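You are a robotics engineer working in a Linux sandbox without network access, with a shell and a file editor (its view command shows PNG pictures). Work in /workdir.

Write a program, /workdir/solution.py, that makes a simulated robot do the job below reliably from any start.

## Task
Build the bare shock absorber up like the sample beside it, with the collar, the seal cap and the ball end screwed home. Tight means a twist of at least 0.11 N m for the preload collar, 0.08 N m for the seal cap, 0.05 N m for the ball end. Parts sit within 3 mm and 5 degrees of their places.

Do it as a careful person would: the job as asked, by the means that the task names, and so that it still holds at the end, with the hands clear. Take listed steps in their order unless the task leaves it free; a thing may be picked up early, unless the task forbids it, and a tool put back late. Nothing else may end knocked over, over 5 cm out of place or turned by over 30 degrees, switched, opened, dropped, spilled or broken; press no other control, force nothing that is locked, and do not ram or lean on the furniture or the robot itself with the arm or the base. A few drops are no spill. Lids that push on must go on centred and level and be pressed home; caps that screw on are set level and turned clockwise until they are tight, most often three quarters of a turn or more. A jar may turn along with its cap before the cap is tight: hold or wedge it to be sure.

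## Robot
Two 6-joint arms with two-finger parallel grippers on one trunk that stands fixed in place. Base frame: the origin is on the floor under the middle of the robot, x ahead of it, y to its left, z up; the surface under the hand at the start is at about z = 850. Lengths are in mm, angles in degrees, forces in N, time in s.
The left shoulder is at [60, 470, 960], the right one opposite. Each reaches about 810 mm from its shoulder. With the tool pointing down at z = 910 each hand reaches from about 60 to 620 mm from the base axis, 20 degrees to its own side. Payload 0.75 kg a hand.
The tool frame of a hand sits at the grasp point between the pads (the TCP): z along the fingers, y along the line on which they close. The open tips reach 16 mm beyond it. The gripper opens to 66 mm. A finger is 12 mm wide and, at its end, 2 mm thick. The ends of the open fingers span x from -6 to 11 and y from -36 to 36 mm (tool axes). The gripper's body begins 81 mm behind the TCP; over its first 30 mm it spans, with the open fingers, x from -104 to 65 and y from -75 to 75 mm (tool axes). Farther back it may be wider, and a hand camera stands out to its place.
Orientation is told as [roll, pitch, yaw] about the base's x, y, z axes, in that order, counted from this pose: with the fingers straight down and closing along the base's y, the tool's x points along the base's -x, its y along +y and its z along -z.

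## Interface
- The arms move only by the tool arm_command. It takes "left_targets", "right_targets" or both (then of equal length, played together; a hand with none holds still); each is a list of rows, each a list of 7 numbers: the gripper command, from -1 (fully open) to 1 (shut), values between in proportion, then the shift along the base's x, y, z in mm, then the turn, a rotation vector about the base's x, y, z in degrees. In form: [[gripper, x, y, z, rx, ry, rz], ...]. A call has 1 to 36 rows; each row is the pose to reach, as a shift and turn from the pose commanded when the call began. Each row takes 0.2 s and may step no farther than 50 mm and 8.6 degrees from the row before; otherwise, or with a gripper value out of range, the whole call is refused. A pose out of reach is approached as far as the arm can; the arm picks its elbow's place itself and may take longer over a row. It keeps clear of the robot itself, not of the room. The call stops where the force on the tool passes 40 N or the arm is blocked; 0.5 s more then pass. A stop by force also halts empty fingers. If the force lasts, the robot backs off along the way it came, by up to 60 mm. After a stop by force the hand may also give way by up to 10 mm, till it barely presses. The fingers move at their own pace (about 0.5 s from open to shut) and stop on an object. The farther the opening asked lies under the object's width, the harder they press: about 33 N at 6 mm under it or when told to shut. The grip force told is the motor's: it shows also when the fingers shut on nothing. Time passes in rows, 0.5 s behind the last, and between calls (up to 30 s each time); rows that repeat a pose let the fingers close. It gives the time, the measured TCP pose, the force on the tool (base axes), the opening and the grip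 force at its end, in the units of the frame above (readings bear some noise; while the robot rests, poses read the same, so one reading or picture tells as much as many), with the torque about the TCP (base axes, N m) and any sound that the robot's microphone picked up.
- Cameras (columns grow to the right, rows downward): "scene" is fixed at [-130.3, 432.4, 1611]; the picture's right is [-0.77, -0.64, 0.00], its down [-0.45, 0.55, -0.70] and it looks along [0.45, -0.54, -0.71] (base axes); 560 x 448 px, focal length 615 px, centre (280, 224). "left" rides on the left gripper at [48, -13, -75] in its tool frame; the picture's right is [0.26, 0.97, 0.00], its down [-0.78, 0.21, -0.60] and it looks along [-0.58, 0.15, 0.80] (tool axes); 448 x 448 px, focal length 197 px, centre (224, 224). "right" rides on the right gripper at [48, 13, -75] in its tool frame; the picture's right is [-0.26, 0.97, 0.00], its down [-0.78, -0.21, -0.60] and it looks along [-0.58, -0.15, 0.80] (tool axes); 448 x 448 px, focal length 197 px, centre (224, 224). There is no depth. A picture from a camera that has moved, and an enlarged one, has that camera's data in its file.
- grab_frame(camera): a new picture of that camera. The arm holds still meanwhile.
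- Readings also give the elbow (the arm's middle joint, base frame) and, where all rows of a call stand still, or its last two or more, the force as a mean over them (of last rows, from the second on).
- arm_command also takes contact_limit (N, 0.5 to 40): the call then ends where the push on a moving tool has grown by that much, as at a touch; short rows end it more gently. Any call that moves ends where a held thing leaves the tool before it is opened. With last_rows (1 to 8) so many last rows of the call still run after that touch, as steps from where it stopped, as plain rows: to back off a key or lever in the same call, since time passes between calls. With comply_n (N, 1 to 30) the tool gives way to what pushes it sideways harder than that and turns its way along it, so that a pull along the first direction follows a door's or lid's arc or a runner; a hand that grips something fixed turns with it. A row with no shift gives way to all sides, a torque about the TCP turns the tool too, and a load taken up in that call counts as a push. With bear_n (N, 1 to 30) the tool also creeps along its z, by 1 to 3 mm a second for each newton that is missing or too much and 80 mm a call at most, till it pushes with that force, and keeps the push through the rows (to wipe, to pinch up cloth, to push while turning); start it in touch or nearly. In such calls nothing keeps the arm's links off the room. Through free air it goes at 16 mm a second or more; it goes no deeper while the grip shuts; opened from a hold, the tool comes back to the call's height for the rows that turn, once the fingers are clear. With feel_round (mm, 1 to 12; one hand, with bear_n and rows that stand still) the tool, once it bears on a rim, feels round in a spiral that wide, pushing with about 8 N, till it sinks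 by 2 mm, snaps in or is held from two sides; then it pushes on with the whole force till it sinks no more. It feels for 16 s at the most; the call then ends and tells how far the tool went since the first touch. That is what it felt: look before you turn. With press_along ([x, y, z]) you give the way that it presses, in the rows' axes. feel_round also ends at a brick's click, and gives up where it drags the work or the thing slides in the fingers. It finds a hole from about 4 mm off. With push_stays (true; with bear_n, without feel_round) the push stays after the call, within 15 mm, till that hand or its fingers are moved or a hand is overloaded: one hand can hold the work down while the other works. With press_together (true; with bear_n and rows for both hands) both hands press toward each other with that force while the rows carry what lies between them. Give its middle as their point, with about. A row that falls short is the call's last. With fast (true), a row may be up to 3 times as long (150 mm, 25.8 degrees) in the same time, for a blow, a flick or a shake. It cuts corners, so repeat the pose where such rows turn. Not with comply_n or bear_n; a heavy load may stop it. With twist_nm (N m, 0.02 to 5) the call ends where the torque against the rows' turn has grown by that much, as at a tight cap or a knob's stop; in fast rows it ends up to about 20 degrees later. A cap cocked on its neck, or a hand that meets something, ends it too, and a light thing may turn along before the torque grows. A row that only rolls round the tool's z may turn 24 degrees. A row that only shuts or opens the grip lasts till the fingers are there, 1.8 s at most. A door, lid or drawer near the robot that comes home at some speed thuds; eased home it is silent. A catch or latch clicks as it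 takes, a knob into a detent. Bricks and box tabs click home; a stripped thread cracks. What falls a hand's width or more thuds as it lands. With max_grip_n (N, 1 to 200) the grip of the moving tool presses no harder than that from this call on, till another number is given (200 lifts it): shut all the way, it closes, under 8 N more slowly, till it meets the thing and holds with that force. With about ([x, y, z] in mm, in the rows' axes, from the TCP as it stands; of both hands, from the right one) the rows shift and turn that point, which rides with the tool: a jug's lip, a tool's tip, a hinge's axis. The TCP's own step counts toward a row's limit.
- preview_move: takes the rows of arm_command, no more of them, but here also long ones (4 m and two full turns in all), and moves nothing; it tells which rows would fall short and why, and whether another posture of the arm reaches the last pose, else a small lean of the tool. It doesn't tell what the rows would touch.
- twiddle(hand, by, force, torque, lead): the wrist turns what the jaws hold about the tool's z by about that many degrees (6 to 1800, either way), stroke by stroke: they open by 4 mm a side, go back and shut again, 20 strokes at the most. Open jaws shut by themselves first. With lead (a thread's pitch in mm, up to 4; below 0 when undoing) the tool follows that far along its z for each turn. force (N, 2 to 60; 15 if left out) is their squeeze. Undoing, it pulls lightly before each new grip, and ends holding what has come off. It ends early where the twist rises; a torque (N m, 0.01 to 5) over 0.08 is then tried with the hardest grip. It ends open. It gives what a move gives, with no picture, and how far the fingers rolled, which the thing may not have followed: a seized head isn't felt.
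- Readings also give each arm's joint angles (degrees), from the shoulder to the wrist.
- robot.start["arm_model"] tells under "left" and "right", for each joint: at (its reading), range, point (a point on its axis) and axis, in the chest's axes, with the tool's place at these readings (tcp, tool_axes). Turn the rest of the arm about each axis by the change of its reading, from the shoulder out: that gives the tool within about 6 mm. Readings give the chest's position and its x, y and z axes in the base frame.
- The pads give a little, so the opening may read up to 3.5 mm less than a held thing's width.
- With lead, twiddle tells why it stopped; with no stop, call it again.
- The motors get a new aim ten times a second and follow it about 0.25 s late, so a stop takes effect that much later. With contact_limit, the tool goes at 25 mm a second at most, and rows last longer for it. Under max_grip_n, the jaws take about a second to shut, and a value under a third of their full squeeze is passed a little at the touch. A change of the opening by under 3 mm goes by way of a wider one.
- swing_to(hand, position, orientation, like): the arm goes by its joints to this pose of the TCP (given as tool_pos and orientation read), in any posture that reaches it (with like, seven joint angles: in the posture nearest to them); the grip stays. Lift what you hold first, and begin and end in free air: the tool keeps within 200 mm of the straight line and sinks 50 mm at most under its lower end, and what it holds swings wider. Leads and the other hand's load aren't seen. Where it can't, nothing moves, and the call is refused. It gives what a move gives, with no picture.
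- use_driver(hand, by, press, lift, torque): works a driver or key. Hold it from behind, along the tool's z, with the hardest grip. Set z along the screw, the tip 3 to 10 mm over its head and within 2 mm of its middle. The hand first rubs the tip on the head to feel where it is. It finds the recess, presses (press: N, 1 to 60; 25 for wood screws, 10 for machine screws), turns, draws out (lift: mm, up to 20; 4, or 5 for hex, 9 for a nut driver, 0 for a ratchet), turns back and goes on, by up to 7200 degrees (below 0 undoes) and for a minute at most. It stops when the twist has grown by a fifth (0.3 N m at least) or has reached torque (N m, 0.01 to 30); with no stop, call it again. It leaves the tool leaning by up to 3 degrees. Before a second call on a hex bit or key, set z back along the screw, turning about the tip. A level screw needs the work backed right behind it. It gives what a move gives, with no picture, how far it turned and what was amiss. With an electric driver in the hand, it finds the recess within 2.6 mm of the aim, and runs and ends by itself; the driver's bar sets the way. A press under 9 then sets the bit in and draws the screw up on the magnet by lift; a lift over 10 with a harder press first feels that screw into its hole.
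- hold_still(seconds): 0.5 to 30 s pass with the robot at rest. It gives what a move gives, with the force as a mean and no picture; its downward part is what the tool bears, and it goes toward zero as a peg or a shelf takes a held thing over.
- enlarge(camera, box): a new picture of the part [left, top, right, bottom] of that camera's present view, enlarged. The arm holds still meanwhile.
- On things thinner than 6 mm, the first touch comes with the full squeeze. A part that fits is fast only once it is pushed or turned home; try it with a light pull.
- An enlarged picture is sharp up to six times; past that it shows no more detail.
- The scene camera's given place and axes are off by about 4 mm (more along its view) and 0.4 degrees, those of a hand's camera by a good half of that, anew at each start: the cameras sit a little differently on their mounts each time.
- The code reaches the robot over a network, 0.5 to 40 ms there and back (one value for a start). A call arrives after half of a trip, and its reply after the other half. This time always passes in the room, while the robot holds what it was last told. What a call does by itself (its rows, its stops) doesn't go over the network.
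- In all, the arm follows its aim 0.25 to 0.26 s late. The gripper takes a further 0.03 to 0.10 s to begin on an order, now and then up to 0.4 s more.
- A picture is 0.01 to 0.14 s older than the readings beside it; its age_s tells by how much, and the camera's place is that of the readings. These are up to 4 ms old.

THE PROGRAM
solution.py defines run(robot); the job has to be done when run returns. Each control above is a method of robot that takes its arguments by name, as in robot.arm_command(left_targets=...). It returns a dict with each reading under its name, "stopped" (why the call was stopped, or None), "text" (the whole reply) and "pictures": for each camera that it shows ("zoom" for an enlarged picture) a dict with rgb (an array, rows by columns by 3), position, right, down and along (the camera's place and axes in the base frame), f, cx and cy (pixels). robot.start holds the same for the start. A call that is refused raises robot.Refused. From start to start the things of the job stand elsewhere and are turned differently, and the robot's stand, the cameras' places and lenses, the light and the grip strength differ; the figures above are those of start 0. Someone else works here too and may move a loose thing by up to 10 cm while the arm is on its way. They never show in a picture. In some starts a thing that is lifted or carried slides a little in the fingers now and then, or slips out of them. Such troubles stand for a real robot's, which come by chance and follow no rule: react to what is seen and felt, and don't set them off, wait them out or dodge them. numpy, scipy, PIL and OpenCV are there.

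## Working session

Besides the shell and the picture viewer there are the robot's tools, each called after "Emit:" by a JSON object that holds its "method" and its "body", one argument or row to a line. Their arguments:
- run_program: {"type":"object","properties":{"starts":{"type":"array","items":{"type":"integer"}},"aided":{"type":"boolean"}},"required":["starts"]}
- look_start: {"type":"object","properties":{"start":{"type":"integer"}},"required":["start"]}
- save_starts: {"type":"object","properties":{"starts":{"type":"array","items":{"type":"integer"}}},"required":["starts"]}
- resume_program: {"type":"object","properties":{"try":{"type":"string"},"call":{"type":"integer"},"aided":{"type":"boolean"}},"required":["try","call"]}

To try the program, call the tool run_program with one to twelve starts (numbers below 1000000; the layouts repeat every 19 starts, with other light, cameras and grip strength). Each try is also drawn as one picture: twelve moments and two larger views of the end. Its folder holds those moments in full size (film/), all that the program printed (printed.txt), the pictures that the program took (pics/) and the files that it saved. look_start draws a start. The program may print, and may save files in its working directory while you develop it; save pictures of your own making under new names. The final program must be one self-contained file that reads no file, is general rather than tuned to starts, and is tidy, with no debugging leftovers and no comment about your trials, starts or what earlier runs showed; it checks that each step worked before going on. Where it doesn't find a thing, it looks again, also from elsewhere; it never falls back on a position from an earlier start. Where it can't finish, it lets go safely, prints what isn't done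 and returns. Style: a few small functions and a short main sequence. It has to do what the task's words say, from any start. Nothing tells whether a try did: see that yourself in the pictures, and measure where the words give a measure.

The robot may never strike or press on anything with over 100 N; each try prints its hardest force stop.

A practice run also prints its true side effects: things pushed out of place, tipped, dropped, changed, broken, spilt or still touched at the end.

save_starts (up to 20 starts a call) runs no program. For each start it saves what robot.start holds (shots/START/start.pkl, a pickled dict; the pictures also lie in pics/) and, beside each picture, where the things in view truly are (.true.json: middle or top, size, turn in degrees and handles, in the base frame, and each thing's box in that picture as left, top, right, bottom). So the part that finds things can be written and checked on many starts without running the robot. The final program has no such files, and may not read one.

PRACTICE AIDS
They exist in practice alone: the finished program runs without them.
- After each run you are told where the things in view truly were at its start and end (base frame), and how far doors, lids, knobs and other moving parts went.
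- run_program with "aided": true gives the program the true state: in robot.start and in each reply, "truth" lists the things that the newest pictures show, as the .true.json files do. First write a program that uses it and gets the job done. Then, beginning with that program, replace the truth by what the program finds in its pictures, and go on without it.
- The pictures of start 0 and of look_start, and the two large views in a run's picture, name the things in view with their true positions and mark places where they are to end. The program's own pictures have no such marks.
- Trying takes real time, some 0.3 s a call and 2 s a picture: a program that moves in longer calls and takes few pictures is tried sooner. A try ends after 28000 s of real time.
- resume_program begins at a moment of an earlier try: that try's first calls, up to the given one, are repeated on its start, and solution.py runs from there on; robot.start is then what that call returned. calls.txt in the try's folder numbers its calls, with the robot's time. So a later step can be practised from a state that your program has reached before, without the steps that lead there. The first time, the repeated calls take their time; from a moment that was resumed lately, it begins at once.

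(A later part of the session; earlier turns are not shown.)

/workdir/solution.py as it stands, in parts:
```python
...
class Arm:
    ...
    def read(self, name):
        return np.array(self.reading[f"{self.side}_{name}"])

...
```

```bash
cd /workdir; sed -n 860,1414p dev/vis.py
```

```text
        arm.parked = True


# ---------------------------------------------------------------- finding the stand and the parts

STAND_BOX = [[-32, -47, 0], [32, -47, 0], [-32, 142, 0], [32, 142, 0], [0, 0, 140], [0, SAMPLE_Y, 150]]


def grid(centre, half_x, half_y, step):
    return centre + np.mgrid[-half_x:half_x:step, -half_y:half_y:step, 0:1].reshape(3, -1).T


def spun(angles):
    return [pose(R=turn(angle * UP)) for angle in angles]


def level(T, z):
    return pose([T[0, 3], T[1, 3], z], uprighting(T[:3, 2]) @ T[:3, :3])


def cameras_on_table(bench):
    """Names one camera after the other that may show the stand, and takes it there."""
    for arm in bench.arms:
        bench.park(arm)
    yield "scene"
    for share in (0.2, 0.6):
        for arm in bench.arms:
            bench.travel(arm, lookout(arm, np.array([340, share * arm.shoulder[1], TABLE]), 280))
            yield arm.side


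def find_stand(bench):
    places = grid(np.array([400, 0, TABLE]), 250, 500, 2.5)
    for name in cameras_on_table(bench):
        pic = bench.robot.grab_frame(camera=name)["pictures"][name]
        camera = camera_pose(pic)
        for _, S in likely_poses(pic, camera, bench.model, spun(range(0, 360, 5)), places, 3.0)[:4]:
            close_up = enlarged(bench.robot, name, apply(inv(camera) @ S, STAND_BOX), 12)
            share, T, _ = locate(close_up, bench.model.shape, [inv(camera) @ S], (5, 5, 2, 0.7, 0.7, 3))
            if share > 0.5:
                bench.stand = level(camera @ T, TABLE)
                return
    raise Trouble("no camera shows the stand")


def see_stand(bench, arm):
    """Looks at the stand, and corrects the arm's calibration by it. Tells whether it showed."""
    top, pic = pose(SHAFT_TOP * UP), arm.look(apply(bench.stand, STAND_BOX), 12, past_load=True)
    guess = inv(arm.camera()) @ bench.stand @ top
    for doubt in (4, 10, 18, 28)[0 if arm.sightings else 2:]:
        share, T, information = locate(pic, placed(bench.model.shape, inv(top)), [guess], [doubt] * 3 + [doubt / 5] * 3)
        if share > 0.5:
            arm.calibrate(bench.stand @ top, T, information)
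            return True
    return False


def sight_stand(bench, arm):
    """Calibrates the arm by the stand; from farther back, if the hand hides too much of it."""
    if not see_stand(bench, arm):
        here = arm.tool()
        arm.move(aloft(arm, here @ pose([-60, 0, 0])))
        if not see_stand(bench, arm):
            raise Trouble(f"the {arm.side} camera does not show the stand")
        arm.move(aloft(arm, here))


def prepare(bench, arm):
    """Calibrates an arm before its first use."""
    for y, height, swing in ((50, 250, 0), (0, CARRY_HEIGHT, -50), (60, CARRY_HEIGHT, 60))[len(arm.sightings):]:
        bench.travel(arm, lookout(arm, apply(bench.stand, [-15, y, 0]), height, swing))
        if not arm.sightings:
            arm.find_fingers()
        sight_stand(bench, arm)


def see_part(arm, part, P, doubt, shape=None, ways=(np.eye(4),), sure=0.5, colour=0.0):
    """The share of its edges, and the pose near P, in which a close look shows the part; else 0 and None."""
    outline = np.vstack([circle(part.radius + 2 * doubt[0], z, 8) for z in (-doubt[2], part.height + doubt[2])])
    pic, camera, shape = arm.look(apply(P, outline[:, :3])), arm.camera(), shape or part.shape
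    share, T, _ = locate(pic, shape, [inv(camera) @ P @ way for way in ways], doubt)
    if likeness(pic, shape, T) > sure and colour_share(pic, part, T) >= colour:
        return share, camera @ T
    return 0, None


def recognise(arm, part, P):
    """The pose near P in which the part, and nothing else, is seen from afar; or None."""
    doubt, ways = (2, 2, 0.4, 0.2, 0.2, part.spin_doubt), spun(part.spins[::2])
    if lies(P):
        doubt, flip = (2, 2, 2, 6, 6, part.spin_doubt), about(part.height / 2 * UP, turn([180, 0, 0]))
        ways += [flip @ way for way in ways]
    return see_part(arm, part, P, doubt, ways=ways, sure=part.sure, colour=0.44)[1]


def see_below(arm, part, P):
    """Measures, from close by, where the part is under the hand."""
    doubt = (2.5, 2.5, 3, 4, 4) if lies(P) else (3, 3, 1.5, 0.2, 0.2)
    share, P = see_part(arm, part, P, (*doubt, part.spin_doubt), ways=spun(part.spins[::2]))
    if not share:
        raise Trouble(f"the {part.name} does not show under the hand")
    return P if lies(P) else level(P, P[2, 3])


def see_held(arm):
    """Measures how the part sits between the fingers."""
    part, P = arm.held, arm.tool() @ arm.grip
    shape = placed(part.shape, arm.spin)
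    fits = [see_part(arm, part, P, (1.5, 0.7, 1.5, 2, 2, part.spin_doubt / 4), shape),
            see_part(arm, part, P, (5, 1.5, 7, 15, 22, part.spin_doubt), shape, spun(part.spins))]
    share, P = fits[int(fits[1][0] > fits[0][0] + 0.1)]
    if not share:
        raise Trouble(f"the {part.name} does not show between the fingers")
    grip = inv(arm.tool()) @ P
    slide = inv(arm.grip) @ grip
    spin = pose(R=turn(untwist(slide)[5] * UP))
    arm.grip, arm.spin = grip @ inv(spin), spin @ arm.spin
    if tilt_of(slide) > 6:
        raise Trouble(f"the {part.name} has tilted between the fingers")


def in_the_open(pic, camera, part, P):
    """Whether the picture shows the table all round the part."""
    around = circle(np.hypot(part.radius, part.height / 2) + 5, part.radius, 40)[:, :3]
    return colour_map(pic, "wood")[pixels(pic, apply(inv(camera) @ part.footing(P), around))].mean() > 0.76


def find_in(bench, arm, pic, part, places):
    """The pose in which the picture shows the part at one of these places, or None."""
    camera, standing = arm.camera(), spun(part.spins)
    lying = [yaw @ part.on_side @ spin for yaw in spun(range(0, 360, 10)) for spin in standing[::4]]
    for rests in (standing, lying) if part in bench.lost else (standing,):
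        likely = (P for cost, P in likely_poses(pic, camera, part, rests, places, 2.5)
                  if cost < 0.6 and (rests is standing or in_the_open(pic, camera, part, P)))
        for guess in islice(likely, 2):
            if (P := recognise(arm, part, guess)) is not None:
                return P if lies(P) else level(P, TABLE)
    return None


def scan(bench, arm, centre, parts):
    """Looks for these parts on the table round the centre. Notes, and gives, those that it finds."""
    pic, places = arm.look(centre + circle(120, 0, 8)[:, :3]), grid(centre, 170, 170, 1.0)
    x, y, _ = apply(inv(bench.stand), places).T
    places, found = places[(abs(x) > 32) | (abs(y - SAMPLE_Y / 2) > 95)], []
    for part in parts:
        if (P := find_in(bench, arm, pic, part, places)) is not None:
            bench.loose[part] = P
            found.append(part)
            if part not in bench.lost:
                bench.far = max(bench.far, P[0, 3] + 25)
    return found


def search(bench, parts):
    """Looks over the table, from one place after the other, until these parts are found."""
    for _ in TILES:
        missing = [part for part in parts if part not in bench.loose]
        if not missing:
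            return
        x, y, swing = next(bench.tiles)
        centre = apply(bench.stand, [x, y, 0])
        arm = bench.nearest_arm(centre)
        prepare(bench, arm)
        bench.travel(arm, lookout(arm, centre, 255, swing))
        scan(bench, arm, centre, missing)


def view_shock(bench):
    """Takes a hand to where it has a good view of the shock. Gives its arm."""
    arm = bench.nearest_arm(bench.stand[:3, 3])
    prepare(bench, arm)
    bench.travel(arm, lookout(arm, apply(bench.stand, [-60, 0, 0]), CARRY_HEIGHT))
    arm.set_opening(FULL_WIDTH)
    sight_stand(bench, arm)
    return arm


def gap_to_seat(bench, part):
    """How far over its seat the part sits on the shock, or None if it is not there."""
    arm, P = view_shock(bench), raised(bench.stand, part.seat + (1.5 if part.tight else 0))

    def shape(eye):
        return unhidden(part.shape(eye), eye, lambda X: bench.model.solid(X + (P[2, 3] - TABLE) * UP))
    share, seen = see_part(arm, part, P, (0.2, 0.2, 2, 0.5, 0.5, part.spin_doubt), shape, spun(part.spins))
    gap = seen[2, 3] - TABLE - part.seat if share else -np.inf
    return gap if gap > -2 else None   # what fits lower down is the part under it


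def see_caught(bench, part):
    """The pose in which the part hangs askew, high on the shock, or None."""
    arm, places = view_shock(bench), apply(bench.stand, np.mgrid[-6:7, -6:7, part.seat + 6:SHAFT_TOP].reshape(3, -1).T)
    askew = [pose(R=turn(tilt * way)) for tilt in (6, 22) for way in circle(1, 0, 8)[:, :3]]
    for _, guess in likely_poses(arm.look(places, 25), arm.camera(), part, askew, places, 2.5)[:2]:
        share, P = see_part(arm, part, guess, (2, 2, 3, 8, 8, part.spin_doubt), ways=spun(part.spins), colour=0.44)
        if share:
            return P
    return None


# ---------------------------------------------------------------- taking parts and putting them on

LEANS = (0, 8, -8, 16, -16, 24, -24, 32, -32)
THREAD = 3.0         # how far a screwed part goes down its thread
SQUEEZE = 21.0       # with which the pads slip at some twice the twist that is needed
STROKE_OPENING = 40.0
WRIST_FRICTION, TWIST_NOISE = 0.09, 0.03   # in the reading of the twist, in N m
LOWEST_GRIP = 37.4   # with a part lower than this, the palm of the upright hand would meet the shaft


def gate_for(part):
    """The height at which the part has to be well aimed on its way down."""
    return {COLLAR: BODY_TOP + 2.5, SPACER: BODY_TOP + 2.5, SPRING: BUMP.seat + 2.5}.get(part, SHAFT_TOP + 2.5)


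def landing(part):
    """The height at which the part comes to rest on the shock before it is screwed."""
    return part.seat + (THREAD if part.tight else 0)


def mounting_yaw(bench, arm, part, grip):
    places = [raised(bench.stand, z) for z in (gate_for(part) + 2, max(part.seat, LOWEST_GRIP))]
    return best_yaw(arm, places, grip, 2 * part.radius + 9, bench.room(part, mounting=True))


def upright_grasps(bench, arm, part):
    """Ways to take a standing part, as (cost, hand, frame, direct). The poses are those, on the part's footing, of
    the hand and of the frame by which it is set down; direct tells that the part is mounted from this grasp."""
    footing, room = part.footing(bench.loose[part]), bench.room(part)
    for lean in LEANS:
        grip = grip_for(part.hold, lean)
        cost, yaw = best_yaw(arm, [footing], grip, 2 * part.radius + 16, room)
        if cost < np.inf:
            cost, frame = cost + (lean / 8) ** 2, pose(R=turn(yaw * UP))
            yield cost + mounting_yaw(bench, arm, part, grip)[0], frame @ inv(grip), frame, True
            yield cost + 14, frame @ inv(grip), frame, False


def righting_grasps(bench, arm, part):
    """The same for a lying part. It is set down as nearly upright as the table allows, and tips onto its foot."""
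    footing, room = part.footing(bench.loose[part]), bench.room(part)
    toppling = heading([part.height, 2 * part.radius])
    for lean, yaw in product(range(-40, 49, 8), (0, 180)):
        grip = grip_for(part.radius, lean)
        cost = best_yaw(arm, [footing], grip, 2 * part.radius + 16, room, [yaw])[0] + (lean / 8) ** 2
        for tilt in range(0, 91, 5) if cost < np.inf else ():
            hand, frame = holding(np.eye(4), yaw, grip), part.on_side @ about([part.radius, 0, 0], turn([0, -tilt, 0]))
            if apply(inv(frame) @ hand, corners(HAND_BOXES))[:, 2].min() > 15:
                yield cost + 100 * (tilt / toppling) ** 2, hand, frame, False


def choose_grasp(bench, part, arms):
    """The easiest grasp of the part that has not let the hand down, as (arm, hand, frame, direct)."""
    grasps, options = righting_grasps if lies(bench.loose[part]) else upright_grasps, []
    for arm in arms:
        for cost, hand, *rest in grasps(bench, arm, part):
            cost += 3 * (not arm.sightings) + 20 * (bench.tried[part, arm, hand[2, 0].round(2)] // 2)
            options.append((cost, arm, hand, *rest))
    if not options:
        del bench.loose[part]
        raise Trouble(f"no hand gets at the {part.name}")
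    return min(options, key=lambda option: option[0])[1:]


def approach(bench, part):
    """Brings a hand over the part, and follows if the part has been moved. Gives the grasp."""
    for swing, back in ((0, 25), (50, 60), (-50, 0), (0, 70), (30, 25)):
        before = {p: p.footing(P)[:3, 3] for p, P in bench.loose.items()}
        arm = choose_grasp(bench, part, bench.arms)[0]
        prepare(bench, arm)
        bench.travel(arm, lookout(arm, before[part] - [back, 0, 0], 200, swing))
        arm.set_opening(FULL_WIDTH)
        found = scan(bench, arm, before[part], list(before))
        if part in found and all(norm(p.footing(bench.loose[p])[:3, 3] - before[p]) < 12 for p in found):
            return choose_grasp(bench, part, [arm])
    del bench.loose[part]
    raise Trouble(f"the {part.name} is no longer where it was")


def grasp(arm, part, P, frame):
    """Shuts the fingers on the part, which has the pose P and is then placed by this frame."""
    arm.set_opening(0, max_grip_n=7)   # a gentle touch first, which does not tip the part
    if not part.fits(arm.set_opening(0, max_grip_n=200)):
        arm.set_opening(2 * part.radius + 16)
        raise Trouble(f"the fingers missed the {part.name}")
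    arm.held, arm.grip, arm.spin = part, inv(arm.tool()) @ frame, inv(frame) @ P
    arm.grip[1, 3] = 0


def take(bench, part):
    arm, hand, frame, direct = approach(bench, part)
    P, arm.opening = bench.loose[part], 2 * part.radius + 16
    bench.tried[part, arm, hand[2, 0].round(2)] += 1
    bench.travel(arm, part.footing(P) @ hand)
    arm.move(within_reach(arm, raised(part.footing(P) @ hand, part.height - part.hold + 25)))
    P = see_below(arm, part, P)
    arm.come_down(part.footing(P) @ hand)
    grasp(arm, part, P, part.footing(P) @ frame)
    del bench.loose[part]
    if not direct:
        put_down(bench, arm, part)


def lift_off(bench, part, P):
    """Takes a part that has caught askew on the shock back to the table."""
    place, room, options = pose(apply(P, part.height / 2 * UP) - part.height / 2 * UP), bench.room(part, mounting=True), []
    yaws = heading(P[:3, 2]) + np.array([0, 20, -20, 180, 160, 200])   # the pads take it across its slant
    for arm, lean in product(bench.arms, LEANS):
        grip = grip_for(part.hold, lean)
        cost, yaw = best_yaw(arm, [place], grip, STROKE_OPENING, room, yaws)
        options.append((cost + (lean / 8) ** 2, arm, place @ pose(R=turn(yaw * UP)), grip))
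    cost, arm, frame, grip = min(options, key=lambda option: option[0])
    if cost == np.inf:
        raise Trouble(f"no hand gets at the {part.name}")
    prepare(bench, arm)
    arm.opening = STROKE_OPENING
    bench.travel(arm, frame @ inv(grip))
    sight_stand(bench, arm)
    arm.come_down(frame @ inv(grip))
    grasp(arm, part, P, frame)
    put_down(bench, arm, part)


def put_down(bench, arm, part):
    """Sets the held part on a free spot near the stand, from where it is easily taken."""
    options, room = [], bench.room(part)
    builder = min(bench.arms, key=lambda a: norm(a.shoulder - bench.stand[:3, 3]))
    for place in apply(bench.stand, grid(np.array([0, 70, 0]), 90, 240, 45)):
        if (norm(room[0][:, :2] - place[:2], axis=1) - room[0][:, 3]).min() > part.radius + 30:
            cost, yaw = best_yaw(arm, [pose(place)], arm.grip, 2 * part.radius + 12, room)
            again = best_yaw(builder, [pose(place)], grip_for(part.hold, 0), 2 * part.radius + 16, room)[0]
            options.append((cost + 2 * min(again, 20) + norm(place - arm.tool()[:3, 3]) / 100, yaw, place))
    _, yaw, place = min(options, key=lambda option: option[0])
    T = holding(pose(place), yaw, arm.grip)
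    bench.travel(arm, T)
    arm.come_down(raised(T, overhang(arm)))
    arm.set_opening(2 * part.radius + 12)
    arm.held, bench.loose[part] = None, pose(place, turn(yaw * UP)) @ arm.spin


def lower(arm, at, z, within):
    """Lowers the held part to the height z, rocking it if it catches."""
    for push, rock in ((2, 0), (4, 1.5), (6, 2.5)):
        ring = circle(rock, 0, 6)[:, :3] if rock else []
        arm.move(*[pose(shift) @ at(z - push) for shift in ring], at(z - push), pace=2.5, touching=True)
        if (arm.tool() @ arm.grip)[2, 3] - TABLE < z + within:
            return
    raise Trouble(f"the {arm.held.name} does not go down")


def put_on(bench, arm, part):
    """Lowers the held part over the shaft and lets go of it in its place."""
    cost, yaw = mounting_yaw(bench, arm, part, arm.grip)
    if cost == np.inf or abs(arm.grip[1, 2]) > 0.12:   # or it leans so that the shaft would meet a finger
        return put_down(bench, arm, part)

    def at(z):
        return within_reach(arm, holding(raised(bench.stand, z), yaw, arm.grip), arm.grip[:3, 3])
    gate = gate_for(part)
    bench.travel(arm, at(SHAFT_TOP))
    sight_stand(bench, arm)
    see_held(arm)
    arm.move(*[at(z) for z in sorted({SHAFT_TOP + 7.5, gate + 5}, reverse=True)], pace=12)
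    see_held(arm)
    arm.settle(at(gate + 1), 0.55, 2, lever=arm.grip[:3, 3])
    low = max(landing(part) + 0.5 + overhang(arm), LOWEST_GRIP + 12)
    for z in np.linspace(gate, low, int((gate - low) / 13) + 2)[1:]:
        lower(arm, at, z, 2.7 if z < part.seat + 5 else 5)
    arm.set_opening(2 * part.radius + 9)
    arm.held = None


def feel_for_load(arm):
    """Notices when the fingers have lost their part."""
    if arm.held and arm.set_opening(0) < 2:
        arm.held = None


def recover(bench, part):
    """Looks for a part that has gone missing, on the table and then on the shock. Tells whether it turned up."""
    bench.lost.add(part)
    search(bench, [part])
    if part not in bench.loose and (P := see_caught(bench, part)) is not None:
        lift_off(bench, part, P)
    return part in bench.loose


def mount(bench, part):
    """Does whatever comes next for this part, until it is seen on the shock."""
    failures = 0
    for _ in range(24):
        holder = next((arm for arm in bench.arms if arm.held), None)
        try:
            if holder and (failures % 4 == 3 or tilt_of(holder.spin) > 1):
                failures += 1
                put_down(bench, holder, part)
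            elif holder:
                put_on(bench, holder, part)
            elif part in bench.loose:
                take(bench, part)
            elif (gap := gap_to_seat(bench, part)) is None:
                if not recover(bench, part):
                    break
            elif gap < 2.5 or part.tight:
                return
            else:
                print(f"The {part.name} has caught {gap:.0f} mm over its seat; twisting it down.")
                Strokes(bench, part).stroke(SQUEEZE, 22, 44, 0.05)
        except (Trouble, bench.robot.Refused) as trouble:
            print(f"Trying again: {trouble}.")
            failures += 1
            for arm in bench.arms:
                feel_for_load(arm)
    raise Trouble(f"the {part.name} could not be put on")


# ---------------------------------------------------------------- screwing

def stroke_plan(bench, part):
    """The arm that turns the part with the least lean, that lean, its grip, and the yaws from and to which it can."""
    P, room = raised(bench.stand, landing(part)), bench.room(part, mounting=True)
    for lean in range(0, 30, 3):
        for arm in sorted(bench.arms, key=lambda arm: arm.parked):
            grip, runs = grip_for(part.hold, lean, min(lean / 6, 3)), [[]]
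            for yaw in bearing(arm, P[:3, 3]) + np.arange(155, -160, -5):
                if strain(arm, holding(P, yaw, grip), STROKE_OPENING, room, 2.0) < np.inf:
                    runs[-1].append(yaw)
                else:
                    runs.append([])
            longest = max(runs, key=len)
            if len(longest) > 16:
                return arm, lean, grip, longest[0], longest[-1]
    raise Trouble(f"no hand can turn the {part.name}")


class Strokes:
    """The strokes with which a hand turns a part on the shock. To begin with, the hand comes over the part."""

    def __init__(self, bench, part):
        arm, self.lean, self.grip, self.first, self.last = stroke_plan(bench, part)
        self.bench, self.part, self.arm, self.yaw, self.turned, self.twists = bench, part, arm, self.first, 0, []
        over = raised(self.at(self.first), part.height - part.hold + 7)
        prepare(bench, arm)
        arm.opening = STROKE_OPENING
        bench.travel(arm, over)
        sight_stand(bench, arm)
        arm.move(within_reach(arm, raised(over, 2)), pace=15)
        arm.settle(within_reach(arm, over), 1.5, 2)

    def at(self, yaw):
        z = max(self.part.seat, landing(self.part) - self.turned / 360, LOWEST_GRIP)
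        return holding(raised(self.bench.stand, z), yaw, self.grip)

    def turn_hand(self, yaw):
        if self.lean == 0:
            self.arm.roll(yaw - self.yaw)
        else:
            yaws = np.linspace(self.yaw, yaw, int(abs(yaw - self.yaw) / 7) + 2)[1:]
            self.arm.play([self.arm.angles_for(self.at(yaw)) for yaw in yaws], touching=True)
        self.yaw = yaw

    def take_hold(self, force):
        """Shuts the fingers on the part, turned back for a new stroke. Gives their width."""
        arm, goal = self.arm, self.at(self.first)
        if self.yaw != self.first:
            self.turn_hand(self.first)
        for _ in range(4):
            arm.settle(goal, 1.0, 1.4)
            width = arm.set_opening(0, max_grip_n=force)
            if self.part.fits(width) and abs(step_between(goal, arm.tool())[2]) < 3.5:
                return width
            arm.set_opening(STROKE_OPENING)
        raise Trouble(f"the fingers do not get hold of the {self.part.name}")

    def stroke(self, force, step, span, limit):
        """Grips, turns by up to span until the twist passes the limit, and lets go. Gives the greatest twist,
        and whether the fingers rolled round the part instead of turning it."""
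        arm, end, width = self.arm, max(self.last, self.first - span), self.take_hold(force)
        if self.lean == 0:
            arm.press(1.5)
        places, most, rolled = [arm.tips()], 0, False
        while self.yaw > end + 5 and most < limit and not rolled:
            by = min(step, self.yaw - end)
            self.turn_hand(self.yaw - by)
            self.turned += by
            self.twists.append(arm.twist())
            most = max(most, self.twists[-1] - np.median(self.twists + [WRIST_FRICTION] * 5))
            drift = arm.tips() - places[-(24 // step):][0]
            rolled = norm(drift[:2]) > 1.8 or arm.read("width") < width - 1.2
            places.append(arm.tips())
        arm.set_opening(STROKE_OPENING)
        return most, rolled


def tighten(strokes):
    """Turns until the part has resisted fresh grips. Gives the greatest twist that it took."""
    tight = strokes.part.tight
    felt, sure = tight + TWIST_NOISE, 1.3 * tight + TWIST_NOISE
    while strokes.turned < 2400:
        twist, rolled = strokes.stroke(SQUEEZE, 22, 360, felt)
        squeeze, proof, most = SQUEEZE, 0, 0
        while twist > felt or rolled:
            twist, rolled = strokes.stroke(squeeze, 6, 36, 2 * tight + TWIST_NOISE)
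            proof, most = proof + (3 if twist > sure else 1), max(most, twist)
            if proof >= 6 and most > felt:
                return most
            if proof > 12:
                break
            squeeze = squeeze if twist > sure else 200
    raise Trouble(f"the {strokes.part.name} does not get tight")


def screw(bench, part):
    """Screws the part home: until it is felt to be tight and seen to be down."""
    for _ in range(4):
        try:
            twist, gap = tighten(Strokes(bench, part)), gap_to_seat(bench, part)
            if gap is None or gap > 2:
                raise Trouble(f"the {part.name} is not down on its seat")
            return print(f"The {part.name} is screwed home with {twist:.2f} N m.")
        except (Trouble, bench.robot.Refused) as trouble:
            print(f"Trying again: {trouble}.")
            for arm in bench.arms:
                arm.set_opening(STROKE_OPENING)
            mount(bench, part)
    raise Trouble(f"the {part.name} could not be screwed home")


# ---------------------------------------------------------------- the job

def clear_hands(bench):
    """Sets down what a hand still holds, and takes both hands away."""
    for arm in bench.arms:
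        try:
            if arm.held:
                put_down(bench, arm, arm.held)
            bench.park(arm)
        except (Trouble, bench.robot.Refused) as trouble:
            print(f"The {arm.side} hand could not be taken away: {trouble}.")


def run(robot):
    bench = Bench(robot)
    try:
        find_stand(bench)
        search(bench, PARTS)
        for part in PARTS:
            mount(bench, part)
            if part.tight:
                screw(bench, part)
            bench.model.mounted.append(part)
        print("The shock absorber is built.")
    except (Trouble, robot.Refused) as trouble:
        print(f"Stopped: {trouble}. Not done: {', '.join(part.name for part in PARTS[len(bench.model.mounted):])}.")
    clear_hands(bench)
```

```bash
cd /workdir; python3 -c "import ast;ast.parse(open('solution.py').read())"; python3 -m pyflakes solution.py 2>/dev/null; cp solution.py solution_cand1.py; cp -r src src_bak_cand1
```

```text
(no output)
```

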